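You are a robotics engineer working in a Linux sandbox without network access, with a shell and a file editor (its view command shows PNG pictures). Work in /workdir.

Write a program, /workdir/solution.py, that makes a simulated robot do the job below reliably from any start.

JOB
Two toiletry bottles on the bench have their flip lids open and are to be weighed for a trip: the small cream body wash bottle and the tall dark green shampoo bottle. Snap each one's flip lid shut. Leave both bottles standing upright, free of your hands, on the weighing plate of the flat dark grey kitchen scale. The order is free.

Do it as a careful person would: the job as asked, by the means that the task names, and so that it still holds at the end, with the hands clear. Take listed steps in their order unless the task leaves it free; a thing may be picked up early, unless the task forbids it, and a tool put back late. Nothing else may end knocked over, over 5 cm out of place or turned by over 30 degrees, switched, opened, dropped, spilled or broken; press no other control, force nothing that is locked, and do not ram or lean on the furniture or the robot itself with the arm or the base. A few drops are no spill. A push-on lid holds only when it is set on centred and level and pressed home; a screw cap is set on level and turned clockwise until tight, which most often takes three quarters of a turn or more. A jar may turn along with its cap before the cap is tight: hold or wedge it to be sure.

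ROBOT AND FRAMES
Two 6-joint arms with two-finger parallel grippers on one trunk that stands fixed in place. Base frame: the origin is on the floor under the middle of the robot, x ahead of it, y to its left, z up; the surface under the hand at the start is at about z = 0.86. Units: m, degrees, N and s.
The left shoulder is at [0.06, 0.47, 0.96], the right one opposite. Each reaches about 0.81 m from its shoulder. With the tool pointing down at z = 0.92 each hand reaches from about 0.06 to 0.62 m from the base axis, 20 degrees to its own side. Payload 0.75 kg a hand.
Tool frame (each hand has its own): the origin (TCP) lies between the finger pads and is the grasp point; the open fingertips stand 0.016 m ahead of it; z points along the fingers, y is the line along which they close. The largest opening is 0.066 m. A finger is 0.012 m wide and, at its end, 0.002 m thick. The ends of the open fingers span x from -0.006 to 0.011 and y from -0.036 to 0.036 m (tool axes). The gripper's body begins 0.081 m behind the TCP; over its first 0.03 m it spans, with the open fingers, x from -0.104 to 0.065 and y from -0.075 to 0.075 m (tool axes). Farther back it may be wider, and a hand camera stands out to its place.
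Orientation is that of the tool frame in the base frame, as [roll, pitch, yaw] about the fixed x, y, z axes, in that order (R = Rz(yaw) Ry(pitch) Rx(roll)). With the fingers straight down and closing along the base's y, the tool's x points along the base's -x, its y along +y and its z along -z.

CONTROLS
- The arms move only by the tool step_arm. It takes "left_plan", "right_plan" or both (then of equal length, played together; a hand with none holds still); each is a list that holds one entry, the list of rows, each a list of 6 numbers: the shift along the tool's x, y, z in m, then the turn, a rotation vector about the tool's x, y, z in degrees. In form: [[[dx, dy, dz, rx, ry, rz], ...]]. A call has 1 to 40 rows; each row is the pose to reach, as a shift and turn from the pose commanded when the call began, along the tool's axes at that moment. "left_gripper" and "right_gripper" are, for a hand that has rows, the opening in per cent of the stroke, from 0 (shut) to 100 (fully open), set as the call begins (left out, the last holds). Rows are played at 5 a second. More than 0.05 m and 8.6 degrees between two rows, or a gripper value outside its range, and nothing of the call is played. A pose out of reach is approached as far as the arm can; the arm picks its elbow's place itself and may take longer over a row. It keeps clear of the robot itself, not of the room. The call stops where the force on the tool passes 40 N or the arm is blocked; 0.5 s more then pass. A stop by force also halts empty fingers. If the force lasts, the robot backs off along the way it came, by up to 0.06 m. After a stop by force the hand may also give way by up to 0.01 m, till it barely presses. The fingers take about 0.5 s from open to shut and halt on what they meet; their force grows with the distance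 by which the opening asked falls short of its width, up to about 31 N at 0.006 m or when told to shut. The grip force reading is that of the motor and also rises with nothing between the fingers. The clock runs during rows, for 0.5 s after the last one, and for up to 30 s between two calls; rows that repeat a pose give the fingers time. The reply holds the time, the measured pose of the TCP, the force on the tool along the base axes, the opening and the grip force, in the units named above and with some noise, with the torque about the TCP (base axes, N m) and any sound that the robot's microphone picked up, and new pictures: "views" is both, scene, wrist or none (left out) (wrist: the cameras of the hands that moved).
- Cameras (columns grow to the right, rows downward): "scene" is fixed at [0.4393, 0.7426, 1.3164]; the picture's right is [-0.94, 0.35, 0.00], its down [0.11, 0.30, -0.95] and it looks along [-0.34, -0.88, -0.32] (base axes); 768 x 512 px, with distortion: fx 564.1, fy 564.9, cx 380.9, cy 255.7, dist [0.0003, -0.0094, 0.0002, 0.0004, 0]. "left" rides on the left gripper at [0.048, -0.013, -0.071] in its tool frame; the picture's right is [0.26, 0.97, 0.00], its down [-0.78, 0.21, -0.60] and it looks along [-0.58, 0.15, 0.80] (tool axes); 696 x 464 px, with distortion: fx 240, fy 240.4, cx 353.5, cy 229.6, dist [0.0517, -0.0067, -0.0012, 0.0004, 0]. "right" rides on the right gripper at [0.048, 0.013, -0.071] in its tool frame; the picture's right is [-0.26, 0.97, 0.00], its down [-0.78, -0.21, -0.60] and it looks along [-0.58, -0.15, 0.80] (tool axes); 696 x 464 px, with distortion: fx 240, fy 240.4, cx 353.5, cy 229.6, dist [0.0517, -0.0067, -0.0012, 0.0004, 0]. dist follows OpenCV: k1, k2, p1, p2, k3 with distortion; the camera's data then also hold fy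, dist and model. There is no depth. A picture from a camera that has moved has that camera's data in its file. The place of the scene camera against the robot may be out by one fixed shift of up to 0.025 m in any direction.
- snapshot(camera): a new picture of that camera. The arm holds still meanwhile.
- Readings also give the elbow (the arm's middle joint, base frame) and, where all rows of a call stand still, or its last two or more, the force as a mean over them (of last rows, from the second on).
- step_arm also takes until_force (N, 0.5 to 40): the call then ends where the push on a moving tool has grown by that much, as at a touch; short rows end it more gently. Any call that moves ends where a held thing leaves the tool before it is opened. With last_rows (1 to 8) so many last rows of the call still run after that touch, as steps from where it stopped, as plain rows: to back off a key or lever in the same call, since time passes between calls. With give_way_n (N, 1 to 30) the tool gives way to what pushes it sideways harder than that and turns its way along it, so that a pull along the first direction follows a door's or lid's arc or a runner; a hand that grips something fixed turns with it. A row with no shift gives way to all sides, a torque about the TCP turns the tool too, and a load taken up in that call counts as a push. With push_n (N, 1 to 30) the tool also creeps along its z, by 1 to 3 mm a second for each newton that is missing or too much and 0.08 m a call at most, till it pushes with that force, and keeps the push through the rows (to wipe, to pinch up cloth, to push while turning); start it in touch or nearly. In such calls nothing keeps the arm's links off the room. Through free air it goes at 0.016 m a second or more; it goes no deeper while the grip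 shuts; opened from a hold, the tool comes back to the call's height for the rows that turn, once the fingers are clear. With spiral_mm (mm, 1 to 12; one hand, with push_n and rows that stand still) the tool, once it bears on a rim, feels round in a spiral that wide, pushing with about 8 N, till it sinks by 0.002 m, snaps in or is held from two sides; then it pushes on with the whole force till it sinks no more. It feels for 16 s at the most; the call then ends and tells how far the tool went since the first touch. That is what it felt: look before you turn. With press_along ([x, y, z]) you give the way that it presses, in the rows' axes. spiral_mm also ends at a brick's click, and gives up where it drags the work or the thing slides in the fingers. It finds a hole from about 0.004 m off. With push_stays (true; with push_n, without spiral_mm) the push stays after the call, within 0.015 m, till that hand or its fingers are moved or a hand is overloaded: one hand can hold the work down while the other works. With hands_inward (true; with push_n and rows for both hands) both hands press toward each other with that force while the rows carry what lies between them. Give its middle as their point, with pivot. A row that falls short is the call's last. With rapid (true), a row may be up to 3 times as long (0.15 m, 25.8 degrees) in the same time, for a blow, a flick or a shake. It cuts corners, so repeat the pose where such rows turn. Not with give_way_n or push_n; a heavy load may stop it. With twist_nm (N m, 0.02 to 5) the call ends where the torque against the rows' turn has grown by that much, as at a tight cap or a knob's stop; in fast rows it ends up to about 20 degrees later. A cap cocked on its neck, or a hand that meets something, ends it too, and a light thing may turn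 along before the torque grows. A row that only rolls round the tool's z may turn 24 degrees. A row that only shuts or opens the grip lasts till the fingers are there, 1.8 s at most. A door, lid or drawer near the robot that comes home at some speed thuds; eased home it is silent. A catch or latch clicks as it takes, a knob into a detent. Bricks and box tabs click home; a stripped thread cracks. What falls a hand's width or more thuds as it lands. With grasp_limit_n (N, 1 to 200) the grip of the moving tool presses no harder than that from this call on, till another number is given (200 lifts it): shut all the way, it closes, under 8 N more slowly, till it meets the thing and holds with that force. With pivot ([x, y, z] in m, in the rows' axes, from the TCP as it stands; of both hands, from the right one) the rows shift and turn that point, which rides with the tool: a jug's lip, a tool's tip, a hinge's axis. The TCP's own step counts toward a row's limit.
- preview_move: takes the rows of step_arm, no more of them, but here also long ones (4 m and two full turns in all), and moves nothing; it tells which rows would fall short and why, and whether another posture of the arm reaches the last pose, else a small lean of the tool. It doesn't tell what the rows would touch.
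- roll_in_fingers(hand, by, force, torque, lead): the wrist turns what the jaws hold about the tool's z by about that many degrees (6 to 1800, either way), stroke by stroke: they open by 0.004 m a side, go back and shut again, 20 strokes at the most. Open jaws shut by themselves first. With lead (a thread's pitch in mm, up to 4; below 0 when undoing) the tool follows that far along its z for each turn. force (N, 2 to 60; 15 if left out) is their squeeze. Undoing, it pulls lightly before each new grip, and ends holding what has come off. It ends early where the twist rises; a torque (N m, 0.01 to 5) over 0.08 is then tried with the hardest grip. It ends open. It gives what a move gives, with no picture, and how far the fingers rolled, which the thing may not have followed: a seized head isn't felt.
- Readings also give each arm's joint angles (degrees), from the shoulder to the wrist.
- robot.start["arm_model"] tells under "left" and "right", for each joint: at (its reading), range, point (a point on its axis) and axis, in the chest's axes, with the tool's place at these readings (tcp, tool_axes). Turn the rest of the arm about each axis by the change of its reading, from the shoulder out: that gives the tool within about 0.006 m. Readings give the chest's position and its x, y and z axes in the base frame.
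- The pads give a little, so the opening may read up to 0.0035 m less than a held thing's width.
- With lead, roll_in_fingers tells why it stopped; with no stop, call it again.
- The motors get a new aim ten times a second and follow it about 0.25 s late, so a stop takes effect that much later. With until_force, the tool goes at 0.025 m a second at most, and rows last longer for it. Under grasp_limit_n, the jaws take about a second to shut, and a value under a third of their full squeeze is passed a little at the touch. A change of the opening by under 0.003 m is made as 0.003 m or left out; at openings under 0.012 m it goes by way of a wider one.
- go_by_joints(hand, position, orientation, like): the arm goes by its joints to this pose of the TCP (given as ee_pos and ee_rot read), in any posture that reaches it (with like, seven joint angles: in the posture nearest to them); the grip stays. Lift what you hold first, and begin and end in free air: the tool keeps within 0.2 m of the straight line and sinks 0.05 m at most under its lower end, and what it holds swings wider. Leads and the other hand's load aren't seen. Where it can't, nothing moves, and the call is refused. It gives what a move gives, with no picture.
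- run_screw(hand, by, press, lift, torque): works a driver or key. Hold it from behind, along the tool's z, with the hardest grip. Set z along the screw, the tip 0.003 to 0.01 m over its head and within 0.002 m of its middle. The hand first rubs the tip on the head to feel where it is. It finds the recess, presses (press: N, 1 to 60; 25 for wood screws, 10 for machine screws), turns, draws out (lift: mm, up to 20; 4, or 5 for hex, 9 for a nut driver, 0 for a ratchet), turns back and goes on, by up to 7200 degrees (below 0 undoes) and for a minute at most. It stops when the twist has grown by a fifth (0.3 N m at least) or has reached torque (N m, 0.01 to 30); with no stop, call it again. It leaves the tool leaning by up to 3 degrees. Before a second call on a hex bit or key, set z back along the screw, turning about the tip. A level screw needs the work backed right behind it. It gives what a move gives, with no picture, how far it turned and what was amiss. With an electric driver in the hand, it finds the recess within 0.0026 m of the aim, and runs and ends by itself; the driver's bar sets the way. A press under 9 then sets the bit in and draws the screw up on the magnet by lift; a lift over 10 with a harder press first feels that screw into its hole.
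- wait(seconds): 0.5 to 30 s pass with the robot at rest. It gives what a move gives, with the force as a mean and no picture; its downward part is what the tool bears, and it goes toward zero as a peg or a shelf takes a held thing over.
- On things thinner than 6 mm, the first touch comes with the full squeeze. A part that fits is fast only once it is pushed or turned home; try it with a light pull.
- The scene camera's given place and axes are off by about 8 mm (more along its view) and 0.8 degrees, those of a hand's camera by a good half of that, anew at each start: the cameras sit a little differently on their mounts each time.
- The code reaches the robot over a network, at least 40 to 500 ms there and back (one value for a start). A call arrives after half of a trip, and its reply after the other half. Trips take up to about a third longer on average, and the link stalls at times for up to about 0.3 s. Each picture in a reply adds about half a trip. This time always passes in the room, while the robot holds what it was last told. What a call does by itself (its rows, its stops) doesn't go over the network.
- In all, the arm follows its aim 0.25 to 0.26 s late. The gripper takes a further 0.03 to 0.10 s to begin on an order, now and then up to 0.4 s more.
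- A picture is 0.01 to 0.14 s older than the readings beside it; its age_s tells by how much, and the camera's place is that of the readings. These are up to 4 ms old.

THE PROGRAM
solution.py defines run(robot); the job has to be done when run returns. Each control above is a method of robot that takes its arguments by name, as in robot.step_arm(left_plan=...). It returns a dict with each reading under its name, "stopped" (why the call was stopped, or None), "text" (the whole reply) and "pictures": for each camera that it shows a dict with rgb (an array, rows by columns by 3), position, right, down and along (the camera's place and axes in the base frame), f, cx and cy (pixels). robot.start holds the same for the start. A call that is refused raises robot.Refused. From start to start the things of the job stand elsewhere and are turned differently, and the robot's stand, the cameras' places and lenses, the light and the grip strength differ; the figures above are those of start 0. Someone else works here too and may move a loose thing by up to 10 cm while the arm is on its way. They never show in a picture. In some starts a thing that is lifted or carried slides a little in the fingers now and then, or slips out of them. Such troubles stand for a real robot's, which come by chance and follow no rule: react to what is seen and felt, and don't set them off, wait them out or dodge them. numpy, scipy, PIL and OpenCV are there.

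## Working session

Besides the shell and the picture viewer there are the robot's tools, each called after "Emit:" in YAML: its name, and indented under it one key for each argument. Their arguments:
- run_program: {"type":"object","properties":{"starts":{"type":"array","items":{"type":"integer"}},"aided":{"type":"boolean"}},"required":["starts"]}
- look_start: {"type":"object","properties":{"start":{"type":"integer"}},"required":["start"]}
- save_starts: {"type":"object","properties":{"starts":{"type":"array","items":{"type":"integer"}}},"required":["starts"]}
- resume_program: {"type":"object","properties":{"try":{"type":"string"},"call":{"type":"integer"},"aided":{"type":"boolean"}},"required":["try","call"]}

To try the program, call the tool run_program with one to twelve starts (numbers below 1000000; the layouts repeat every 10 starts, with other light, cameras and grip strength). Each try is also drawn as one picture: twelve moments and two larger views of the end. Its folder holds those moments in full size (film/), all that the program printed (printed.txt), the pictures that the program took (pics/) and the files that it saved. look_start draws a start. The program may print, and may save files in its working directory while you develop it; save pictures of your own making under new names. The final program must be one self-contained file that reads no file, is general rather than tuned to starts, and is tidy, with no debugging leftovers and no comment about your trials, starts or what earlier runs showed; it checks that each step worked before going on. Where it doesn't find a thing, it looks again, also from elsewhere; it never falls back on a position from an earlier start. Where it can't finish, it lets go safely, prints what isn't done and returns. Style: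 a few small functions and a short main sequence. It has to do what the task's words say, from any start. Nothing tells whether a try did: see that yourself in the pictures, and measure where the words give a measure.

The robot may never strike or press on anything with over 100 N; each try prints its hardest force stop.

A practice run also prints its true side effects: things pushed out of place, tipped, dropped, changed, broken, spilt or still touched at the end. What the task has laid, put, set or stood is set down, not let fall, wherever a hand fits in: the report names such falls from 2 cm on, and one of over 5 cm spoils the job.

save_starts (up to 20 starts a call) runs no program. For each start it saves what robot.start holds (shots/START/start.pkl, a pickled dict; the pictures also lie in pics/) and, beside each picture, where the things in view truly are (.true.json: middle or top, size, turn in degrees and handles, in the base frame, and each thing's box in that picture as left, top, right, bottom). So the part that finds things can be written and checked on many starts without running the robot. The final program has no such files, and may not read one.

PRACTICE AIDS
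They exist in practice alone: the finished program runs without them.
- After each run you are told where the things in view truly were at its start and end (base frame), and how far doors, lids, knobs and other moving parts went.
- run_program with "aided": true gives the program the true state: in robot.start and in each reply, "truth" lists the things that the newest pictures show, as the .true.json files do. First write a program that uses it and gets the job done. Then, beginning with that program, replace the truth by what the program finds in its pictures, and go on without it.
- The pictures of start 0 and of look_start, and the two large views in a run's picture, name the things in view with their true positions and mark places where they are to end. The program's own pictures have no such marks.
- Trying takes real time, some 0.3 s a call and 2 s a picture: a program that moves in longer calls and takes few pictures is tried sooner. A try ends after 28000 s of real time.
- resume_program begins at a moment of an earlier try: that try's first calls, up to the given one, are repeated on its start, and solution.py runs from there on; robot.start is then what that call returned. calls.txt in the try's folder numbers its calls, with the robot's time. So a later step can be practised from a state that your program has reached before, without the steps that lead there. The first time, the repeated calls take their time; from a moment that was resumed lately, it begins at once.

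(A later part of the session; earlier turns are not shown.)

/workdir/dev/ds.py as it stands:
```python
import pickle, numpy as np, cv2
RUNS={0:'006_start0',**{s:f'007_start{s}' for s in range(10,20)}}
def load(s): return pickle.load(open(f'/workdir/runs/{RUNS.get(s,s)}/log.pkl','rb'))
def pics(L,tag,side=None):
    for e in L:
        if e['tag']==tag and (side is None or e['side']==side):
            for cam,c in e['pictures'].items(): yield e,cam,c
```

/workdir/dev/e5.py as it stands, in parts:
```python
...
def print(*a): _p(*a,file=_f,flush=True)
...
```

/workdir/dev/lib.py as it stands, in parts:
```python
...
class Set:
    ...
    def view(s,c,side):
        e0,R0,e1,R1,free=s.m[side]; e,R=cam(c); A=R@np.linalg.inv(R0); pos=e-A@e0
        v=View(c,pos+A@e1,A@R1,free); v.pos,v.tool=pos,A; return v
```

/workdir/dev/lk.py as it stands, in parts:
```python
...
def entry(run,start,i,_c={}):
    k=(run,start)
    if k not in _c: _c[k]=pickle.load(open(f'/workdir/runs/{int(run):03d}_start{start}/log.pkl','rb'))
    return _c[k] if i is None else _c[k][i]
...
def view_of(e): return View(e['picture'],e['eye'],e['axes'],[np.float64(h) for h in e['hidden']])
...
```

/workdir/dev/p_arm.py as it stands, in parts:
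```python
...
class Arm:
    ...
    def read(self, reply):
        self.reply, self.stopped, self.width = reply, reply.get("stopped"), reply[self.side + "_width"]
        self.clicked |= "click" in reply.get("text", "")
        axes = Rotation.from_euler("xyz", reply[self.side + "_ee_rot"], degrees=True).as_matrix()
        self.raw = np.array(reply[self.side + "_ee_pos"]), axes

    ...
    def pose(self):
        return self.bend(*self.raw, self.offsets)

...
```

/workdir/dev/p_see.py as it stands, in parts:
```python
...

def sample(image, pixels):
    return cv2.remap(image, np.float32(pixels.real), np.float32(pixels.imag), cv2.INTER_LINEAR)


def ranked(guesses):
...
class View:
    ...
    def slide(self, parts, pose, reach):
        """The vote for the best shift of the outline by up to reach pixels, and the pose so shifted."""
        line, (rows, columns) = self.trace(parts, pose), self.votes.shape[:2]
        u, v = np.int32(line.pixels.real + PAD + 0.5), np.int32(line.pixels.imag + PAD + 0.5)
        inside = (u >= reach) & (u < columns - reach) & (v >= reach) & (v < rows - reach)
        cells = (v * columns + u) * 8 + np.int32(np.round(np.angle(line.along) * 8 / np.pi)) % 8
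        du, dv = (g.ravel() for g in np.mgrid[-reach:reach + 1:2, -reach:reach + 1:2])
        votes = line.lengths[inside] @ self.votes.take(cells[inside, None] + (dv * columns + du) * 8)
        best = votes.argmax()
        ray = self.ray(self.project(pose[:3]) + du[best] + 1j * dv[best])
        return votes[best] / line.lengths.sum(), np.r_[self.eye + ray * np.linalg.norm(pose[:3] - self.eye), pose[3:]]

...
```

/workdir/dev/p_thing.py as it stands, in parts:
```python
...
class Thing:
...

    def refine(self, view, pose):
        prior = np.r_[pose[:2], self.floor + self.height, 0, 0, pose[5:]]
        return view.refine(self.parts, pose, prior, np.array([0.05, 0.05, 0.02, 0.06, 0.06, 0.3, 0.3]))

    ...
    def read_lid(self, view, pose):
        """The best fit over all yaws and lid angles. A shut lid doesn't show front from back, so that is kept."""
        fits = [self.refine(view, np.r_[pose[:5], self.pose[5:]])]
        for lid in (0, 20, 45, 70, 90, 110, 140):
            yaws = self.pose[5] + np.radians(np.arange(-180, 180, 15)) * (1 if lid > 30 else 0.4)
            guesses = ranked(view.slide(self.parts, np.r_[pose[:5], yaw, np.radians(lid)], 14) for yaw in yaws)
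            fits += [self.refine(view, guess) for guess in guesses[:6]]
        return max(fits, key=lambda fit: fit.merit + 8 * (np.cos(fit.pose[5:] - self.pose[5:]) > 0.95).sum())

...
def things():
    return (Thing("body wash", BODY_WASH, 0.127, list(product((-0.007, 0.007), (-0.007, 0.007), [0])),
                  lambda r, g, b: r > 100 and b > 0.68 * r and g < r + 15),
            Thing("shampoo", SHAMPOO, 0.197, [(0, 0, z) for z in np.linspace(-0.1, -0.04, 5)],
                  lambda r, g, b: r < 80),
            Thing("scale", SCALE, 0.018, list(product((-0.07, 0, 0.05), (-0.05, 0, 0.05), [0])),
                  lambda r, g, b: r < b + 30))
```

```bash
cd /workdir/dev && cat p_job.py p_log.py
```

```text
# The job.

TIP = np.array([0.0025, 0.0, 0.017])
PLATE = np.array([-0.018, 0.0, 0.0])
STANDOFF = 0.05
HOVER = 0.019
SHUT = 5


def grid(*ranges):
    return [np.radians(g.ravel()) for g in np.meshgrid(*ranges)]


def miss(angle, wanted, spread):
    return ((np.degrees(angle) - wanted) / spread) ** 2


def drop(axes):
    """How far the lower corner of a fingertip lies under its middle."""
    return 0.005 * abs(axes[2, 0])


def jaw(bottle, axes):
    """The fingers' closing direction, toward the hinge."""
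    return axes[..., 1] * np.sign(axes[..., 1] @ heading(bottle.pose[5]))[..., None]


def pinch_point(bottle, axes):
    """Where the open fingers stand, one before the collar and one behind the lid, with equal room."""
    pos = bottle.top + 0.01 * level(axes[:, 2]) - 0.009 * UP - axes @ TIP
    extent = (bottle.points(slice(1, 3)) - pos) @ axes[:, 1]
    return pos + axes[:, 1] * (extent.max() + extent.min()) / 2


def grasp_point(bottle, axes):
    return bottle.top + 0.005 * unit(level(axes[:, 2])) + (drop(axes) - 0.016) * UP - axes @ TIP


class Job:
    def __init__(self, robot):
        self.arms = Arm(robot, "left"), Arm(robot, "right")
        *self.bottles, self.scale = things()
        self.hands, self.corner = {}, None

    def nearest(self, point):
        return min(self.arms, key=lambda arm: np.linalg.norm(point - arm.shoulder))

    def look(self, arm, thing):
        """Takes a picture and updates the thing's pose; gives how well it matched, or 0."""
        hidden = [b.points() for b in self.bottles if b.pose is not None and not thing.hinged]
        fit = thing.find(arm.view(hidden))
        if fit:
            arm.learn(thing, fit.pose)
        return fit.match if fit else 0

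    def inspect(self, arm, thing, sure=0.0):
        """Looks at a thing from above, from one side after another, until two views have shown it."""
        distance, slant = (0.23, 0.33) if thing.hinged else (0.4, 0.5)
        swing, pitch = grid(np.arange(-50, 51, 5), np.arange(30, 86, 2.5))
        sight, matches = arm.eye + distance * arm.optics @ unit([0, -slant, 1]), []
        for aside in (-15, 20, -40, 45):
            axes = tool_axes(arm.azimuth(thing.top) + swing, pitch)
            pos = thing.top - axes @ sight
            low = np.maximum(SAFE_Z - pos[:, 2], 0) / 0.01
            best = np.argmin(arm.strain(pos, axes) + miss(swing, aside, 12) + miss(pitch, 75, 20) + low**2)
            arm.travel(pos[best], axes[best])
            matches.append(self.look(arm, thing))
            if matches[-1] and max(matches) > sure and np.count_nonzero(matches) > 1:
                return True
        return False

    def discover(self, thing):
        """Searches the bench for a thing with both cameras, and makes sure of it from closer by."""
        known = thing.pose
        for swing, pitch in ((-15, 72), (-15, 58), (-45, 70), (20, 70), (-15, 86)):
            fits, thing.pose = [], known
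            for arm in self.arms:
                arm.rest(swing, pitch)
                fits += thing.search(arm.view(), np.array([0.4, arm.shoulder[1] / 2, 0]), 0.5)
            fit = max(fits, key=lambda fit: fit.match, default=None)
            if fit and fit.match > 0.3:
                thing.pose, thing.sighting = fit.pose, None
                if self.inspect(self.nearest(thing.top), thing, sure=0.33):
                    return
        raise Unfinished(f"the {thing.name} was not found standing on the bench")

    def relocate(self, arm, thing):
        if not self.inspect(arm, thing):
            self.discover(thing)

    def effort(self, arm, bottle, pos, axes):
        """The cost of tool poses and their approach: strain, and the other bottle's nearness to the hand."""
        cost = arm.strain(pos, axes) + arm.strain(pos - 0.07 * axes[..., 2], axes)
        for other in self.bottles:
            if other is not bottle and other.pose is not None:
                local = (other.top + np.outer([0.01, -0.05], UP) - pos) @ axes
                room = np.linalg.norm(local[..., :2], axis=-1) - np.interp(local[..., 2], [-0.07, 0.04], [0.13, 0.04])
                cost = cost + (np.minimum(room, 0) ** 2).sum(-1) / 0.01**2
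        return cost

    def pinch_axes(self, arm, bottle):
        swing, pitch, roll = grid(np.arange(-80, 81, 5), np.arange(30, 91, 5), np.arange(-90, 91, 5))
        axes = tool_axes(arm.azimuth(bottle.top) + swing, pitch, roll)
        closing = jaw(bottle, axes)
        skew = np.arccos(np.clip(unit(level(closing)) @ heading(bottle.pose[5]), -1, 1))
        cost = miss(np.arcsin(closing[:, 2]), 10, 6) + miss(skew, 0, 15) + miss(swing, 0, 45) + miss(pitch, 55, 20)
        return axes[np.argmin(cost + miss(roll, 0, 60) + self.effort(arm, bottle, bottle.top, axes))]

    def grasp_axes(self, arm, bottle):
        """A grasp on the cap that spares the lid's tab, at a pitch that also reaches the scale."""
        swing, pitch = grid(np.arange(-80, 81, 2.5), np.arange(15, 56, 2.5))
        azimuth, goal = arm.azimuth(bottle.top) + swing, self.spot(bottle) + UP * bottle.height
        axes = tool_axes(azimuth, pitch)
        tab = np.degrees(np.arccos(-np.cos(azimuth - bottle.pose[5])))
        cost = (np.maximum(np.minimum(tab - 35, 158 - tab), 0) / 6) ** 2 + miss(swing, 0, 40) + miss(pitch, 45, 15)
        cost += self.effort(arm, bottle, bottle.top, axes) + arm.strain(goal, tool_axes(arm.azimuth(goal), pitch))
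        return axes[np.argmin(cost)]

    def close_in(self, arm, bottle, aim, axes, gaps):
        """Nears a pose step by step, looking after each; False if the bottle isn't as it was."""
        before = bottle.pose
        for gap in gaps:
            if not (arm.settle(aim(bottle, axes) - gap * axes[:, 2], axes) and self.look(arm, bottle)):
                return False
            if np.linalg.norm(bottle.top - before[:3]) > 0.015 or np.cos(bottle.pose[5] - before[5]) < 0.95:
                return False
        return True

    def approach(self, arm, bottle, choose, aim):
        """Brings the open fingers to stand just short of the cap, and gives their axes."""
        for _ in range(5):
            axes, planned = choose(arm, bottle), bottle.pose
            arm.travel(aim(bottle, axes) - 0.08 * axes[:, 2] + 0.015 * UP, axes)
            if not self.look(arm, bottle):
                self.relocate(arm, bottle)
            elif np.linalg.norm(bottle.top - planned[:3]) < 0.025 and np.cos(bottle.pose[5] - planned[5]) > 0.97:
                if self.close_in(arm, bottle, aim, axes, (STANDOFF, STANDOFF)):
                    return axes
        raise Unfinished(f"the {bottle.name} could not be approached")

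    def back_off(self, arm, bottle):
        """Opens the fingers, draws them back and looks at the bottle."""
        arm.grip(STROKE)
        pos, axes = arm.pose
        arm.move(pos - 0.055 * axes[:, 2] + 0.005 * UP, axes, 0.05)
        bottle.sighting = None
        if not self.look(arm, bottle):
            self.relocate(arm, bottle)
            return False
        return True

    def raise_lid(self, arm, bottle, axes):
        """Pinches the lid upright against the collar, so that the bottle is not pushed over."""
        if self.close_in(arm, bottle, pinch_point, axes, (0.022, 0)):
            start, closing = pinch_point(bottle, axes), jaw(bottle, axes)
            shift = closing * ((bottle.top - start) @ closing + 0.002)
            for share, width in ((0.33, 0.056), (0.67, 0.046), (1, 0.038), (1, 0.033)):
                arm.move(start + share * shift, axes, opening=width)
        return self.back_off(arm, bottle)

    def press_lid(self, arm, bottle, axes):
        """Folds the lid over with the shut fingertips and presses it until it clicks."""
        tip = lambda back, up: bottle.top + back * heading(bottle.pose[5]) + (up + drop(axes)) * UP - axes @ TIP
        arm.move(tip(0.01, 0.06), axes)
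        arm.move(tip(0.046, 0.05), axes, opening=0)
        arm.settle(tip(0.044, 0.021), axes)
        for back, up in ((0.02, 0.021), (0.006, 0.019), (-0.003, 0.012)):
            arm.move(tip(back, up), axes, 0.03)
        for _ in range(5):
            if arm.clicked or arm.stopped:
                break
            arm.move(level(tip(-0.004, 0)) + UP * (arm.pose[0][2] - 0.004), axes, 0.02)
        arm.settle(tip(-0.004, 0.025), axes)
        bottle.pose[6] = 0
        return self.back_off(arm, bottle)

    def shut_lid(self, arm, bottle):
        """One try at shutting the lid."""
        axes, arm.clicked = self.approach(arm, bottle, self.pinch_axes, pinch_point), False
        if bottle.lid < 100 or self.raise_lid(arm, bottle, axes):
            if bottle.lid < 103 and not (arm.clicked and bottle.lid < SHUT):
                arm.clicked = False
                self.press_lid(arm, bottle, axes)

    def spot(self, bottle, corner=None):
        """The bottle's place on the plate: the two stand at opposite ends of a diagonal."""
        corner = self.corner if corner is None else corner
        reach = 0.031 if bottle is self.bottles[0] else -0.028
        return self.scale.top + turn(UP * self.scale.pose[5]) @ (PLATE + reach * corner)

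    def assign(self):
        """Gives each bottle the nearer arm, and takes the diagonal that keeps each closest to its arm."""
        self.hands = {bottle: self.nearest(bottle.top) for bottle in self.bottles}
        cost = lambda corner: sum(np.linalg.norm(self.spot(b, corner) - arm.shoulder) ** 4 for b, arm in self.hands.items())
        self.corner = min(np.array(list(product((-1, 1), (-1, 1), [0]))), key=cost)

    def carry(self, arm, bottle, foot, swing, speed):
        """Moves the held bottle, upright and turned by swing, to have its foot at a point; False if it is lost."""
        pos, axes = arm.pose
        change = turn(UP * swing) @ turn(-level(bottle.pose[3:6]))
        goal, held = foot + bottle.height * UP + change @ (pos - bottle.top), (bottle.top - pos) @ axes
        for _ in range(3):
            if arm.move(goal, change @ axes, speed) or arm.width < 0.02:
                break
        pos, axes = arm.pose
        bottle.pose = np.r_[pos + axes @ held, 0, 0, bottle.pose[5] + swing, bottle.pose[6]]
        bottle.floor = bottle.top[2] - bottle.height
        return not arm.stopped and arm.width > 0.02

    def hold_over(self, arm, bottle, point, azimuth, speed):
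        """Carries the bottle until it is seen hanging upright over a point, clear of the plate; False if it is lost."""
        foot = level(point) + UP * (BENCH_Z + self.scale.height + HOVER)
        for _ in range(3):
            if not self.carry(arm, bottle, foot, azimuth - bearing(arm.pose[1][:, 2]), speed):
                return False
            self.look_in_hand(arm, bottle)
            if bottle.top[2] - bottle.height > foot[2] - 0.004 and np.hypot(*bottle.pose[3:5]) < 0.035:
                break
        return True

    def look_in_hand(self, arm, bottle):
        """Updates how the bottle hangs in the fingers."""
        fit = max(bottle.track(arm.view(), bottle.pose), key=lambda fit: fit.match)
        if fit.match > 0.25:
            bottle.pose = fit.pose

    def watch(self, helper, seen):
        """Looks at the scale with the idle arm and follows any shift since the pose seen; gives the pose now seen."""
        view, twin = helper.view(), copy(self.scale)
        twin.pose = twin.pose if seen is None else seen
        fit = twin.find(view)
        if not fit:
            return seen
        way = fit.pose[:3] - view.eye
        pose = np.r_[view.eye + way * (self.scale.top[2] - view.eye[2]) / way[2], 0, 0, fit.pose[5:]]
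        if seen is None:
            return pose
        if np.linalg.norm(pose[:3] - seen[:3]) < 0.012:
            return seen
        self.scale.pose, self.scale.sighting = self.scale.pose + pose - seen, None
        return pose

    def transfer(self, arm, bottle, helper, seen):
        """Lifts the held bottle just clear of the scale, takes it there and sets it down."""
        point, azimuth = bottle.top, bearing(arm.pose[1][:, 2])
        for _ in range(5):
            if not self.hold_over(arm, bottle, point, azimuth, 0.05):
                return
            seen, spot = self.watch(helper, seen), self.spot(bottle)
            if np.linalg.norm(level(spot - point)) < 0.002:
                break
            point, azimuth = spot, arm.azimuth(spot)
        for height in (0.01, 0.003, -0.003):
            if not self.carry(arm, bottle, level(point) + UP * (BENCH_Z + self.scale.height + height), 0, 0.02):
                return

    def weigh(self, arm, bottle):
        """One try at taking the bottle by its cap and standing it on the plate."""
        helper = self.arms[arm is self.arms[0]]
        helper.overlook(self.scale.top)
        self.relocate(arm, self.scale)
        seen = self.watch(helper, None)
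        axes = self.approach(arm, bottle, self.grasp_axes, grasp_point)
        if self.close_in(arm, bottle, grasp_point, axes, (0.022, 0)):
            arm.grip(0)
            if 0.025 < arm.width < 0.035:
                self.transfer(arm, bottle, helper, seen)
                local = (bottle.top - self.scale.top) @ turn(UP * self.scale.pose[5])
                bottle.floor = BENCH_Z + self.scale.height * (abs(local[0]) < 0.11 and abs(local[1]) < 0.085)
                bottle.pose[2] = bottle.floor + bottle.height
        self.back_off(arm, bottle)

    def in_place(self, bottle):
        error = bottle.top - bottle.height * UP - self.spot(bottle)
        return np.linalg.norm(error) < 0.016 and np.hypot(*bottle.pose[3:5]) < np.radians(5)

    def finish(self, bottle):
        """Works on a bottle until it is seen shut and standing on the plate."""
        arm = self.hands[bottle]
        for _ in range(9):
            if bottle.lid > SHUT:
                self.shut_lid(arm, bottle)
            elif not self.in_place(bottle):
                self.weigh(arm, bottle)
            else:
                return arm.rest()
        raise Unfinished(f"the {bottle.name} did not end up shut on the plate")

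    def recheck(self, bottle):
        for thing in (self.scale, bottle):
            self.relocate(self.hands[bottle], thing)
        self.finish(bottle)


def run(robot):
    job = Job(robot)
    try:
        for thing in (*job.bottles, job.scale):
            job.discover(thing)
        job.assign()
        for arm in job.arms:
            arm.rest()
        for bottle in job.bottles:
            job.finish(bottle)
        job.recheck(job.bottles[0])
    except Unfinished as trouble:
        print("Not done:", trouble)
import pickle, time, traceback
_f=open('log.txt','w'); LOG=[]; _T={}; _depth=[0]
def say(*a): _f.write('  '*_depth[0]+' '.join(str(x) for x in a)+'\n'); _f.flush()
_N={'body wash':'body wash bottle','shampoo':'shampoo bottle','scale':'kitchen scale'}
def _tr(name):
    t=_T.get(_N[name])
    if not t: return ''
    if name=='scale': return f"T {t['centre'][:2]} yaw {(t['yaw']-90)%360:.0f}"
    return f"T {t['centre'][:2]} {t['foot_top_z']} tilt {t['tilt']} yaw {(t['yaw']+90)%360:.0f} lid {_T.get(_N[name]+' flip lid',{}).get('now')}"
def _ps(p): return f"{np.round(p[:3],4).tolist()} tilt {np.degrees(p[3:5]).round(1).tolist()} yaw {np.degrees(p[5])%360:.0f} lid {np.degrees(p[6]):.1f}"
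_cur=['body wash']; _last={}
def _wrap(cls,name,after=None,before=None):
    f=getattr(cls,name)
    def g(self,*a,**k):
        if before: before(self,*a,**k); _depth[0]+=1
        try: r=f(self,*a,**k)
        finally:
            if before: _depth[0]-=1
        if after: after(self,r,*a,**k)
        return r
    setattr(cls,name,g)
def _up(r): _T.update({t['name']:t for t in r.get('truth') or []})
def _step(self,r,rows,opening,*a,**k):
    _up(self.reply); ex=[x for x in self.reply['text'].split('\n') if not x.startswith(('left','right','chest','clock','stops so'))]
    if ex or self.stopped: say('!!',self.side,self.reply['clock'],self.reply['stopped'],ex,self.reply[self.side+'_ft_force'])
def _move(self,r,pos,axes,speed=0.1,opening=None):
    p,A=self.pose; say('mv',self.side[0],self.reply['clock'],np.round(pos,3).tolist(),'err',np.round((p-pos)*1000,1).tolist(),round(np.degrees(np.linalg.norm(Rotation.from_matrix(A@axes.T).as_rotvec())),1),'w',self.width,'F',np.round(self.reply[self.side+'_ft_force']).tolist(),_tr(_cur[0]) if speed<0.09 or opening is not None else '')
def _view(self,r,*a):
    _last['v']=len(LOG); LOG.append(dict(side=self.side,picture=r.picture,eye=r.eye,axes=r.axes,hidden=[np.float32(h) for h in r.hidden],truth=dict(_T),raw=self.raw,width=self.width,offsets=self.offsets,clock=self.reply['clock']))
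def _find(self,r,view,*a): LOG[-1].update(name=self.name,prior=self.pose.copy(),floor=self.floor,fit=r and r.pose)
def _look(self,r,arm,thing): say('LOOK',_last['v'],arm.side[0],thing.name,round(r,2),_ps(thing.pose),'|',_tr(thing.name),'off',np.degrees(arm.offsets).round(1).tolist())
def _hand(self,r,arm,thing): LOG[-1].update(name=thing.name,fit=thing.pose.copy(),floor=thing.floor); say('HAND',_last['v'],_ps(thing.pose),'rel',np.round((thing.top-arm.pose[0])*1000,1).tolist(),'|',_tr(thing.name))
def _search(self,r,*a):
    f=max(r,key=lambda f:f.match,default=None); say('search',_last['v'],self.name,f and (round(f.match,2),_ps(f.pose)))
def _ax(self,r,arm,bottle):
    e=Rotation.from_matrix(r).as_euler('ZYZ'); say('axes swing,pitch,roll',np.degrees([e[0]-arm.azimuth(bottle.top),e[1]-np.pi/2,e[2]]).round().tolist(),'lean',np.degrees(np.arcsin(jaw(bottle,r)[2])).round(),'hinge rel',round((np.degrees(bottle.pose[5]-e[0])+180)%360-180),'strain',arm.strain(bottle.top,r).round(1))
_wrap(Arm,'step',_step); _wrap(Arm,'move',_move); _wrap(Arm,'view',_view); _wrap(Thing,'find',_find); _wrap(Thing,'search',_search)
_wrap(Arm,'grip',lambda s,r,o: say('grip',o,s.width,s.reply[s.side+'_gripper_force'],_tr(_cur[0])))
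_wrap(Job,'look',_look); _wrap(Job,'look_in_hand',_hand); _wrap(Job,'pinch_axes',_ax); _wrap(Job,'grasp_axes',_ax)
def _hd(n):
    def b(self,*a,**k):
        for x in a:
            if isinstance(x,Thing) and x.hinged: _cur[0]=x.name
        say('>',n,*[x.name for x in a if isinstance(x,Thing)])
    return b
for _n in list(vars(Job)):
    if _n in 'discover inspect approach back_off raise_lid lift_lid press_lid shut_lid transfer weigh finish stand_up recheck'.split(): _wrap(Job,_n,before=_hd(_n))
_wrap(Job,'watch',lambda s,r,h,seen: say('WATCH',_last['v'],LOG[-1].get('fit') is not None and _ps(LOG[-1]['fit']),'moved' if seen is not None and r is not seen else '','|',_tr('scale')))
_run=run
def run(robot):
    t=time.time(); _up(robot.start); snap=robot.snapshot
    def snapshot(**k):
        r=snap(**k); _up(r); return r
    robot.snapshot=snapshot
    try: _run(robot)
    except BaseException: say(traceback.format_exc()); raise
    finally: say('END real',round(time.time()-t),'cpu',round(time.process_time())); pickle.dump(LOG,open('log.pkl','wb'))
```

```bash
cd /workdir/dev && cat lk.py lg.sh summ2.py; ls ../runs ../runs/011* | head -40; ./lg.sh 011 47 0 400 'LOOK\|HAND\|WATCH\|>' | cut -c1-230 | head -70
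```

```text
from lib import *
import glob
def entry(run,start,i,_c={}):
    k=(run,start)
    if k not in _c: _c[k]=pickle.load(open(f'/workdir/runs/{int(run):03d}_start{start}/log.pkl','rb'))
    return _c[k] if i is None else _c[k][i]
NP={'body wash':BODY_WASH,'shampoo':SHAMPOO,'scale':SCALE}
def view_of(e): return View(e['picture'],e['eye'],e['axes'],[np.float64(h) for h in e['hidden']])
if __name__=='__main__':
    ims=[]
    for a in sys.argv[1:]:
        full=a.endswith('f'); run,start,i=map(int,a.rstrip('f').split(':')); e=entry(run,start,i); v=view_of(e); p=e.get('fit'); p=e.get('prior') if p is None else p
        if full or p is None:
            im=cv2.resize(e['picture']['rgb'][...,::-1],(450,300)); im=cv2.copyMakeBorder(im,75,75,0,0,0)
            if p is not None: paint(im,v,NP[e['name']],p,450/696,(0,-116))
            cv2.putText(im,a,(2,12),0,.5,(255,255,255)); ims.append(im)
        else: ims.append(show(v,NP[e['name']],p,450,text=a))
    cv2.imwrite('w.png',mosaic(ims,3))
#!/bin/bash
# lg.sh RUN START [from-pattern] [n] [grep]
f=/workdir/runs/$(printf %03d $1)_start$2/log.txt
sed 's/, /,/g; s/  */ /g; s/ off \[.*//; s/np.float64//; s/the commanded pose.*//' $f | awk -v p="${3:-.}" '$0~p{f=1} f' | grep -E "${5:-.}" | head -${4:-40} | cut -c1-175
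import sys,glob,re
for n in sys.argv[1:]:
  for d in sorted(glob.glob(f'/workdir/runs/{int(n):03d}_*'),key=lambda d:int(d.split('start')[1])):
    try: L=[l.strip() for l in open(d+'/log.txt')]
    except Exception as e: print(d,'no log'); continue
    steps=' '.join(l.split()[1][:5] for l in L if l.startswith('>') and l.split()[1] not in ('back_off','inspect','finish','shut_lid'))
    looks=[(float(re.search(r' (\d\.?\d*) \[',l).group(1)),l.split()[1]) for l in L if l.startswith('LOOK')]
    tilt=[int(x) for l in L for x in re.findall(r'\] tilt (\d+) yaw',l)]
    print(d.split('/')[-1],steps,'| low',sorted(looks)[:2],'maxtilt',max(tilt,default=None),L[-1])
    for l in L:
        if l.startswith('!!') and 'click' not in l: print('    ',l[:110])
        if 'Error' in l: print('    ',l)
    p=open(d+'/printed.txt').read().strip()
    if p: print('    PRINTED',p[:300])
../runs:
002_start0
003_start0
004_start0
005_start0
005_start11
005_start22
006_start0
007_start10
007_start11
007_start12
007_start13
007_start14
007_start15
007_start16
007_start17
007_start18
007_start19
008_start10
009_start10
010_start31
010_start32
010_start33
010_start34
010_start35
010_start36
010_start37
010_start38
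010_start39
011_start42
011_start44
011_start45
011_start46
011_start47
011_start48

../runs/011_start42:
calls.txt
film
film.pngsed: can't read /workdir/runs/009_start47/log.txt: No such file or directory
```

```bash
cd /workdir/dev && ./lg.sh 11 47 . 400 'LOOK|HAND|WATCH|>' | head -80
```

```text
> discover body wash
 > inspect body wash
 LOOK 2 l body wash 0.5 [0.4371,0.3036,0.9868] tilt [0.2,-0.2] yaw 61 lid 110.6 | T [0.443,0.312] [0.86,0.987] tilt 0 yaw 64 lid 110.0
 LOOK 3 l body wash 0.48 [0.4372,0.3029,0.9876] tilt [0.0,0.1] yaw 61 lid 109.3 | T [0.443,0.312] [0.86,0.987] tilt 0 yaw 64 lid 110.0
> discover shampoo
 > inspect shampoo
 LOOK 8 r shampoo 0.48 [0.4764,-0.0743,1.0565] tilt [0.4,-0.0] yaw 86 lid 110.4 | T [0.473,-0.06] [0.86,1.057] tilt 0 yaw 88 lid 110.0
 LOOK 9 r shampoo 0.46 [0.4631,-0.0764,1.0512] tilt [2.2,-0.7] yaw 81 lid 120.8 | T [0.473,-0.06] [0.86,1.057] tilt 0 yaw 88 lid 110.0
> discover scale
 > inspect scale
 LOOK 12 l scale 0.52 [0.4397,0.0796,0.8751] tilt [-0.1,0.1] yaw 87 lid 110.0 | T [0.45,0.09] yaw 90
 LOOK 13 l scale 0.52 [0.4401,0.0799,0.8766] tilt [0.5,-0.5] yaw 87 lid 110.0 | T [0.45,0.09] yaw 90
> finish body wash
 > shut_lid body wash
 > approach body wash
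 LOOK 14 l body wash 0.47 [0.4379,0.3058,0.9867] tilt [0.5,0.4] yaw 62 lid 110.6 | T [0.443,0.312] [0.86,0.987] tilt 0 yaw 64 lid 110.0
 LOOK 15 l body wash 0.48 [0.438,0.3061,0.9866] tilt [0.1,-0.3] yaw 63 lid 110.1 | T [0.443,0.312] [0.86,0.987] tilt 0 yaw 64 lid 110.0
 LOOK 16 l body wash 0.47 [0.4385,0.3061,0.9866] tilt [0.1,0.2] yaw 63 lid 109.9 | T [0.443,0.312] [0.86,0.987] tilt 0 yaw 64 lid 110.0
 > raise_lid body wash
 LOOK 17 l body wash 0.46 [0.4387,0.3062,0.9868] tilt [0.2,0.4] yaw 62 lid 109.7 | T [0.443,0.312] [0.86,0.987] tilt 0 yaw 64 lid 110.0
 LOOK 18 l body wash 0.48 [0.4388,0.3065,0.9866] tilt [0.1,0.2] yaw 63 lid 110.0 | T [0.443,0.312] [0.86,0.987] tilt 0 yaw 64 lid 110.0
 > back_off body wash
 LOOK 19 l body wash 0.4 [0.4412,0.3107,0.9877] tilt [-0.1,-0.2] yaw 64 lid 0.2 | T [0.447,0.316] [0.86,0.987] tilt 0 yaw 65 lid 0.0
 > weigh body wash
 > inspect scale
 LOOK 20 l scale 0.52 [0.4432,0.0817,0.8761] tilt [-0.3,0.3] yaw 89 lid 110.0 | T [0.45,0.09] yaw 90
 LOOK 21 l scale 0.53 [0.443,0.0814,0.8775] tilt [0.1,-0.4] yaw 89 lid 110.0 | T [0.45,0.09] yaw 90
 WATCH 22 [0.4493,0.039,0.862] tilt [1.3,4.5] yaw 86 lid 110.0 | T [0.45,0.09] yaw 90
 > approach body wash
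 LOOK 23 l body wash 0.47 [0.4394,0.3147,0.9884] tilt [-0.5,-0.1] yaw 64 lid 0.1 | T [0.447,0.316] [0.86,0.987] tilt 0 yaw 65 lid 0.0
 LOOK 24 l body wash 0.43 [0.4394,0.3134,0.9869] tilt [-0.3,-0.1] yaw 65 lid 0.2 | T [0.447,0.316] [0.86,0.987] tilt 0 yaw 65 lid 0.0
 LOOK 25 l body wash 0.42 [0.4392,0.3135,0.987] tilt [-0.3,-0.1] yaw 64 lid 0.0 | T [0.447,0.316] [0.86,0.987] tilt 0 yaw 65 lid 0.0
 LOOK 26 l body wash 0.46 [0.4393,0.3126,0.9863] tilt [-0.1,0.0] yaw 65 lid 0.0 | T [0.447,0.316] [0.86,0.987] tilt 0 yaw 65 lid 0.0
 LOOK 27 l body wash 0.43 [0.439,0.312,0.9865] tilt [0.1,0.1] yaw 65 lid 0.7 | T [0.447,0.316] [0.86,0.987] tilt 0 yaw 65 lid 0.0
 > transfer body wash
 HAND 28 [0.4421,0.3132,1.0227] tilt [-0.6,-0.2] yaw 65 lid 0.0 rel [0.8,-5.0,-2.5] | T [0.45,0.317] [0.896,1.023] tilt 1 yaw 67 lid 0.3
 WATCH 29 [0.4492,0.0385,0.8623] tilt [1.3,4.7] yaw 86 lid 110.0 | T [0.45,0.09] yaw 90
 HAND 30 [0.4748,0.096,1.0232] tilt [0.6,0.1] yaw 103 lid 0.5 rel [3.7,-3.6,-2.7] | T [0.484,0.1] [0.895,1.023] tilt 1 yaw 104 lid 0.4
 WATCH 31 [0.4481,0.0353,0.8668] tilt [0.6,3.5] yaw 85 lid 110.0 | T [0.45,0.09] yaw 90
 > back_off body wash
 LOOK 32 l body wash 0.4 [0.4747,0.0931,1.0063] tilt [-0.3,-0.3] yaw 104 lid 0.7 | T [0.485,0.097] [0.878,1.005] tilt 0 yaw 105 lid -0.0
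> finish shampoo
 > shut_lid shampoo
 > approach shampoo
 LOOK 33 r shampoo 0.47 [0.4702,-0.0699,1.0582] tilt [0.1,-0.5] yaw 83 lid 110.0 | T [0.473,-0.06] [0.86,1.057] tilt 0 yaw 88 lid 110.0
 LOOK 34 r shampoo 0.48 [0.4702,-0.0671,1.0577] tilt [0.2,-0.2] yaw 84 lid 110.5 | T [0.473,-0.06] [0.86,1.057] tilt 0 yaw 88 lid 110.0
 LOOK 35 r shampoo 0.46 [0.4698,-0.0669,1.0574] tilt [0.2,-0.3] yaw 84 lid 110.4 | T [0.473,-0.06] [0.86,1.057] tilt 0 yaw 88 lid 110.0
 > raise_lid shampoo
 LOOK 36 r shampoo 0.51 [0.4697,-0.0657,1.0574] tilt [0.1,-0.0] yaw 84 lid 110.1 | T [0.473,-0.06] [0.86,1.057] tilt 0 yaw 88 lid 110.0
 LOOK 37 r shampoo 0.49 [0.4699,-0.0645,1.0571] tilt [-0.0,0.2] yaw 85 lid 109.8 | T [0.473,-0.06] [0.86,1.057] tilt 0 yaw 88 lid 110.0
 > back_off shampoo
 LOOK 38 r shampoo 0.42 [0.4686,-0.0652,1.0577] tilt [0.3,-0.5] yaw 86 lid 1.1 | T [0.472,-0.058] [0.86,1.057] tilt 0 yaw 87 lid 0.0
 > weigh shampoo
 > inspect scale
 LOOK 39 r scale 0.5 [0.4507,0.0788,0.8751] tilt [0.2,-0.0] yaw 87 lid 110.0 | T [0.45,0.09] yaw 90
 LOOK 40 r scale 0.48 [0.4396,0.094,0.8712] tilt [0.0,0.7] yaw 90 lid 110.0 | T [0.45,0.09] yaw 90
 WATCH 41 [0.4417,0.0851,0.879] tilt [0.7,0.2] yaw 90 lid 110.0 | T [0.45,0.09] yaw 90
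 > approach shampoo
 LOOK 42 r shampoo 0.39 [0.466,-0.0562,1.0579] tilt [0.5,0.5] yaw 93 lid 1.5 | T [0.472,-0.058] [0.86,1.057] tilt 0 yaw 87 lid 0.0
 LOOK 43 r shampoo 0.43 [0.4667,-0.055,1.0571] tilt [0.5,-0.0] yaw 91 lid 1.3 | T [0.472,-0.058] [0.86,1.057] tilt 0 yaw 87 lid 0.0
 LOOK 44 r shampoo 0.42 [0.4667,-0.0555,1.0574] tilt [0.3,0.1] yaw 91 lid 1.1 | T [0.472,-0.058] [0.86,1.057] tilt 0 yaw 87 lid 0.0
 LOOK 45 r shampoo 0.45 [0.4668,-0.0556,1.0572] tilt [0.3,0.2] yaw 92 lid 0.2 | T [0.472,-0.058] [0.86,1.057] tilt 0 yaw 87 lid 0.0
 LOOK 46 r shampoo 0.46 [0.4674,-0.0552,1.0569] tilt [0.7,-0.1] yaw 89 lid 0.0 | T [0.472,-0.058] [0.86,1.057] tilt 0 yaw 87 lid 0.0
 > transfer shampoo
 HAND 47 [0.4653,-0.0547,1.0935] tilt [0.2,-0.1] yaw 88 lid 0.6 rel [2.5,4.5,-2.2] | T [0.47,-0.058] [0.896,1.095] tilt 1 yaw 87 lid -0.0
 WATCH 48 [0.442,0.0848,0.8786] tilt [0.3,0.2] yaw 90 lid 110.0 | T [0.45,0.09] yaw 90
 HAND 49 [0.412,0.0496,1.0879] tilt [-1.3,-0.1] yaw 81 lid 0.3 rel [2.6,4.2,-2.2] | T [0.415,0.045] [0.89,1.089] tilt 2 yaw 79 lid -0.0
 HAND 50 [0.4129,0.0478,1.0893] tilt [-0.7,0.3] yaw 80 lid 0.5 rel [2.8,4.4,-2.3] | T [0.415,0.045] [0.891,1.09] tilt 1 yaw 79 lid -0.0
 HAND 51 [0.4113,0.0484,1.0922] tilt [-0.0,0.2] yaw 81 lid 0.4 rel [2.7,4.3,-2.2] | T [0.414,0.047] [0.894,1.092] tilt 1 yaw 79 lid -0.0
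 WATCH 52 [0.4422,0.0847,0.8786] tilt [-0.0,0.1] yaw 90 lid 110.0 | T [0.45,0.09] yaw 90
 > back_off shampoo
 LOOK 53 r shampoo 0.5 [0.4079,0.0484,1.0761] tilt [0.3,-0.3] yaw 82 lid 1.2 | T [0.411,0.047] [0.878,1.075] tilt 0 yaw 79 lid -0.0
> recheck body wash
 > inspect scale
 LOOK 54 l scale 0.51 [0.4432,0.0843,0.8763] tilt [-0.1,0.3] yaw 89 lid 110.0 | T [0.45,0.09] yaw 90
 LOOK 55 l scale 0.51 [0.4443,0.0841,0.8779] tilt [-0.2,-0.3] yaw 89 lid 110.0 | T [0.45,0.09] yaw 90
 > inspect body wash
 LOOK 56 l body wash 0.38 [0.4749,0.0938,1.0094] tilt [-0.4,-0.5] yaw 104 lid 1.0 | T [0.485,0.097] [0.878,1.005] tilt 0 yaw 105 lid -0.0
 LOOK 57 l body wash 0.36 [0.4824,0.0905,1.0032] tilt [0.4,2.3] yaw 107 lid 0.0 | T [0.485,0.097] [0.878,1.005] tilt 0 yaw 105 lid -0.0
 > finish body wash
```

```bash
cd /workdir/dev && python - <<'E'
from lk import *
ims=[]
for r,s,i in [(11,47,30),(11,47,51),(11,47,32),(11,47,53)]:
    e=entry(r,s,i); ims.append(e['picture']['rgb'][...,::-1].copy())
cv2.imwrite('w.png',mosaic(ims,2))
E
```

```text
(no output)
```

View /workdir/dev/w.png

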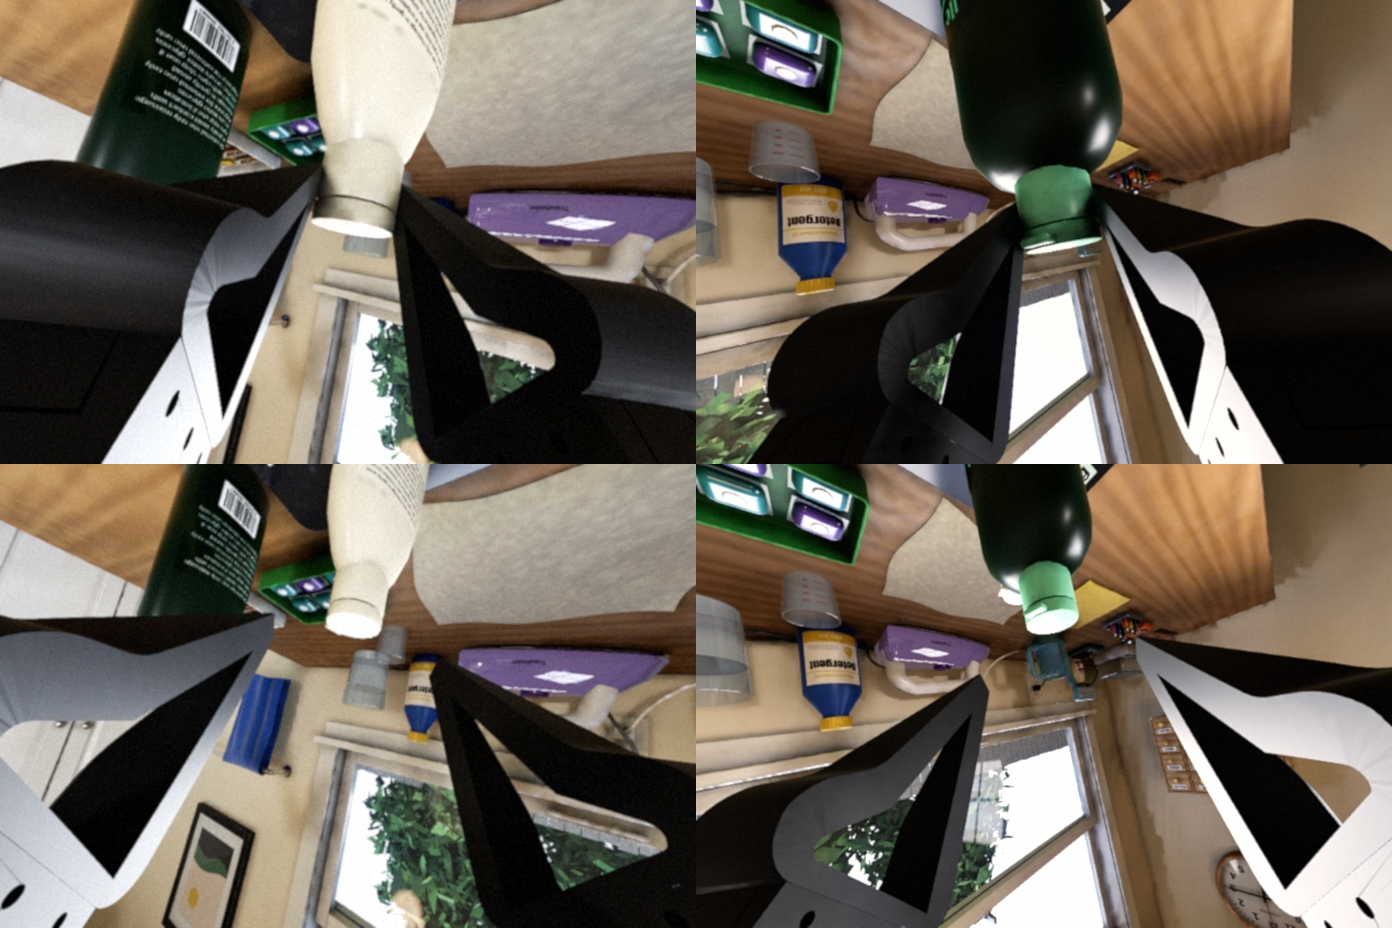

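```bash
cd /workdir/dev && python - <<'E'
import re
def sub(f,a,b,n=1):
    s=open(f).read(); assert s.count(a)>=1,(f,a); 
    if n==1: assert s.count(a)==1,(f,a,s.count(a))
    open(f,'w').write(s.replace(a,b))
sub('p_see.py','''def sample(image, pixels):
    return cv2''','''def sample(image, pixels):
    if not pixels.size:
        return np.zeros(pixels.shape + image.shape[2:])
    return cv2''')
sub('p_see.py','''        return votes[best] / line.lengths.sum(), np.r_[self.eye + ray * np.linalg.norm(pose[:3] - self.eye), pose[3:]]''',
'''        shifted = np.r_[self.eye + ray * np.linalg.norm(pose[:3] - self.eye), pose[3:]]
        return votes[best] / max(line.lengths.sum(), 1), shifted''')
sub('p_thing.py','''    def refine(self, view, pose):
        prior = np.r_[pose[:2], self.floor + self.height, 0, 0, pose[5:]]
        return view.refine(self.parts, pose, prior, np.array([0.05, 0.05, 0.02, 0.06, 0.06, 0.3, 0.3]))''',
'''    def refine(self, view, pose, yaw_spread=0.3):
        prior = np.r_[pose[:2], self.floor + self.height, 0, 0, pose[5:]]
        return view.refine(self.parts, pose, prior, np.array([0.05, 0.05, 0.02, 0.06, 0.06, yaw_spread, 0.3]))''')
sub('p_thing.py','''        """The best fit over all yaws and lid angles. A shut lid doesn't show front from back, so that is kept."""
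        fits = [self.refine(view, np.r_[pose[:5], self.pose[5:]])]
''','''        """The best fit over all yaws and lid angles. A shut lid hardly shows its yaw, so the last one is favoured."""
        def score(fit):
            change = np.cos(fit.pose[5:] - self.pose[5:])
            return fit.merit + 8 * (change > 0.95).sum() + 12 * (change[0] > 0.997)

        fits = [self.refine(view, np.r_[pose[:5], self.pose[5:]]), self.refine(view, np.r_[pose[:5], self.pose[5], 0], 0.02)]
''')
sub('p_thing.py','''        return max(fits, key=lambda fit: fit.merit + 8 * (np.cos(fit.pose[5:] - self.pose[5:]) > 0.95).sum())''','''        return max(fits, key=score)''')
E
cat lib.py | head -40
cat > t20.py <<'E'
# replay read_lid on logged shut-lid looks, with the true yaw as the prior
from lk import *
import sys,glob,re
exec(open('p_thing.py').read())
TN={'body wash':'body wash bottle','shampoo':'shampoo bottle'}
out=[]
for d in sorted(glob.glob('/workdir/runs/011_*')):
    L=pickle.load(open(d+'/log.pkl','rb'))
    for i,e in enumerate(L):
        if e.get('name') in TN and e.get('prior') is not None and e.get('fit') is not None:
            t=e['truth'].get(TN[e['name']]); lid=e['truth'].get(TN[e['name']]+' flip lid',{}).get('now')
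            if not t or lid is None or lid>5: continue
            th=things()[e['name']=='shampoo']; th.floor=e['floor']; th.pose=e['prior'].copy(); ty=np.radians(t['yaw']+90); th.pose[5]=ty
            f=th.read_lid(view_of(e),np.r_[e['fit'][:5],th.pose[5:]])
            w=lambda a:(np.degrees(a)+180)%360-180
            out.append((d[-2:],i,round(w(e['fit'][5]-ty)),round(w(f.pose[5]-ty)),round(np.degrees(f.pose[6]),1),round(f.match,2)))
print(len(out)); print([o for o in out if abs(o[2])>7 or abs(o[3])>5 or o[4]>3])
E
time python t20.py
```

```text
import pickle,sys,time
for _n in ('p_head','p_shape','p_see','p_thing'): exec(open(f'/workdir/dev/{_n}.py').read())
from ds import *; from plt import grid as mosaic
PARTS={'body wash bottle':BODY_WASH,'shampoo bottle':SHAMPOO,'kitchen scale':SCALE}
def true_pose(T,name):
    t=T[name]
    if name=='kitchen scale': return np.array([*t['centre'][:2],.878,0,0,np.radians(t['yaw']-90),0])
    return np.array([*t['centre'][:2],t['foot_top_z'][1],0,0,np.radians(t['yaw']+90),np.radians(T[name+' flip lid']['now'])])
def paint(im,view,parts,pose,zoom,o,col=(255,0,255)):
    l=view.trace(parts,pose)
    for p,w in zip(l.pixels,l.weights):
        if w>0: cv2.circle(im,(int(((p.real-o[0]+.5)*zoom-.5)*16),int(((p.imag-o[1]+.5)*zoom-.5)*16)),12,col,-1,cv2.LINE_AA,4)
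def show(view,parts,pose,size=340,pad=12,text=''):
    l=view.trace(parts,pose); uv=l.pixels[l.weights>0] if (l.weights>0).any() else l.pixels
    w=int(min(max(np.ptp(uv.real),np.ptp(uv.imag))+2*pad,600)); o=(int((uv.real.min()+uv.real.max()-w)/2),int((uv.imag.min()+uv.imag.max()-w)/2))
    im=cv2.warpAffine(view.picture['rgb'][...,::-1].copy(),np.float32([[1,0,-o[0]],[0,1,-o[1]]]),(w,w)); im=cv2.resize(im,(size,size),interpolation=cv2.INTER_CUBIC)
    paint(im,view,parts,pose,size/w,o); cv2.putText(im,text,(2,12),0,.42,(255,255,255),3); cv2.putText(im,text,(2,12),0,.42,(160,0,0))
    return im
def cam(c): return np.array(c['position']),np.array([c['right'],c['down'],c['along']]).T
class Set:
    def __init__(s,start):
        s.L=load(start); st=pickle.load(open(f'/workdir/shots/{start}/start.pkl','rb')); s.m={}
        for side in ('left','right'):
            A=Rotation.from_euler('xyz',st[side+'_ee_rot'],degrees=True).as_matrix(); e,R=cam(st['pictures'][side]); e0=(e-st[side+'_ee_pos'])@A; R0=A.T@R
            c=list(pics(s.L,'lookout',side))[0][2]; s.m[side]=(e0,R0,*find_mount(c,e0,R0))
    def view(s,c,side):
        e0,R0,e1,R1,free=s.m[side]; e,R=cam(c); A=R@np.linalg.inv(R0); pos=e-A@e0
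        v=View(c,pos+A@e1,A@R1,free); v.pos,v.tool=pos,A; return v
96
[('45', 26, 9, 1, np.float64(0.7), np.float64(0.34)), ('45', 27, 9, 1, np.float64(0.6), np.float64(0.39)), ('45', 43, 15, -3, np.float64(2.6), np.float64(0.44)), ('45', 45, 14, -3, np.float64(2.7), np.float64(0.44)), ('45', 46, 21, -3, np.float64(3.1), np.float64(0.44)), ('45', 47, 14, -3, np.float64(2.1), np.float64(0.39)), ('45', 49, 13, 0, np.float64(1.2), np.float64(0.45)), ('46', 45, 8, 1, np.float64(0.7), np.float64(0.43)), ('46', 46, 8, 1, np.float64(0.6), np.float64(0.43)), ('46', 53, 9, 0, np.float64(1.5), np.float64(0.48)), ('46', 54, 9, 0, np.float64(0.7), np.float64(0.38)), ('46', 55, 9, 0, np.float64(0.5), np.float64(0.38)), ('46', 56, 8, 8, np.float64(0.6), np.float64(0.35)), ('46', 57, -19, -1, np.float64(0.2), np.float64(0.38)), ('46', 58, 9, 0, np.float64(0.9), np.float64(0.43)), ('46', 62, 10, 0, np.float64(1.4), np.float64(0.42)), ('46', 63, 12, 0, np.float64(0.7), np.float64(0.43)), ('46', 64, 13, 0, np.float64(0.6), np.float64(0.44)), ('46', 65, 9, 0, np.float64(0.3), np.float64(0.37))]
real	0m53.173s
user	0m52.737s
sys	0m0.418s
```

```bash
cd /workdir/runs && for d in 009* 010* 011*; do grep -h -A8 -E '> (raise_lid|press_lid)' $d/log.txt >/dev/null; awk -v d=$d '/> raise_lid|> press_lid/{st=$2} /> back_off/{b=1} /LOOK/&&b{ if(st!=""){n=split($0,a,"lid "); print d,st,$4,a[2]+0,a[3]+0}; b=0; st=""}' $d/log.txt; done | awk '{printf "%s %s %s %s/%s; ", substr($1,10),substr($2,1,5),$3,$4,$5} END{print ""}'
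```

```text
10 raise body 0/0; 10 press body 0/0; 10 raise shampoo 0/0; 10 press shampoo 0.1/0; 31 raise body 0/0; 31 raise shampoo 74.3/74.8; 31 press shampoo 0/0; 32 raise body 0/0; 32 raise shampoo 0.2/0; 33 raise body 86.6/86.9; 33 press body 0/0; 33 raise shampoo 0/0; 34 raise body 0/0; 34 raise shampoo 0.4/0; 35 raise body 0/0; 36 raise body 70.9/70.8; 36 press body 0.5/0; 37 raise body 0.6/0; 37 raise shampoo 0/0; 38 raise body 88.4/87.9; 38 press body 0.2/0; 39 raise body 0/0; 39 raise shampoo 67.9/67; 39 press shampoo 0/0; 42 raise body 0/0; 44 raise body 0.1/0; 44 raise shampoo 0.4/0; 45 raise body 0/0; 45 raise shampoo 0/0; 46 raise body 0.3/0; 46 raise shampoo 0.9/0; 47 raise body 0.2/0; 47 raise shampoo 1.1/0; 48 raise body 0.9/0; 48 raise shampoo 0.3/0; 
```

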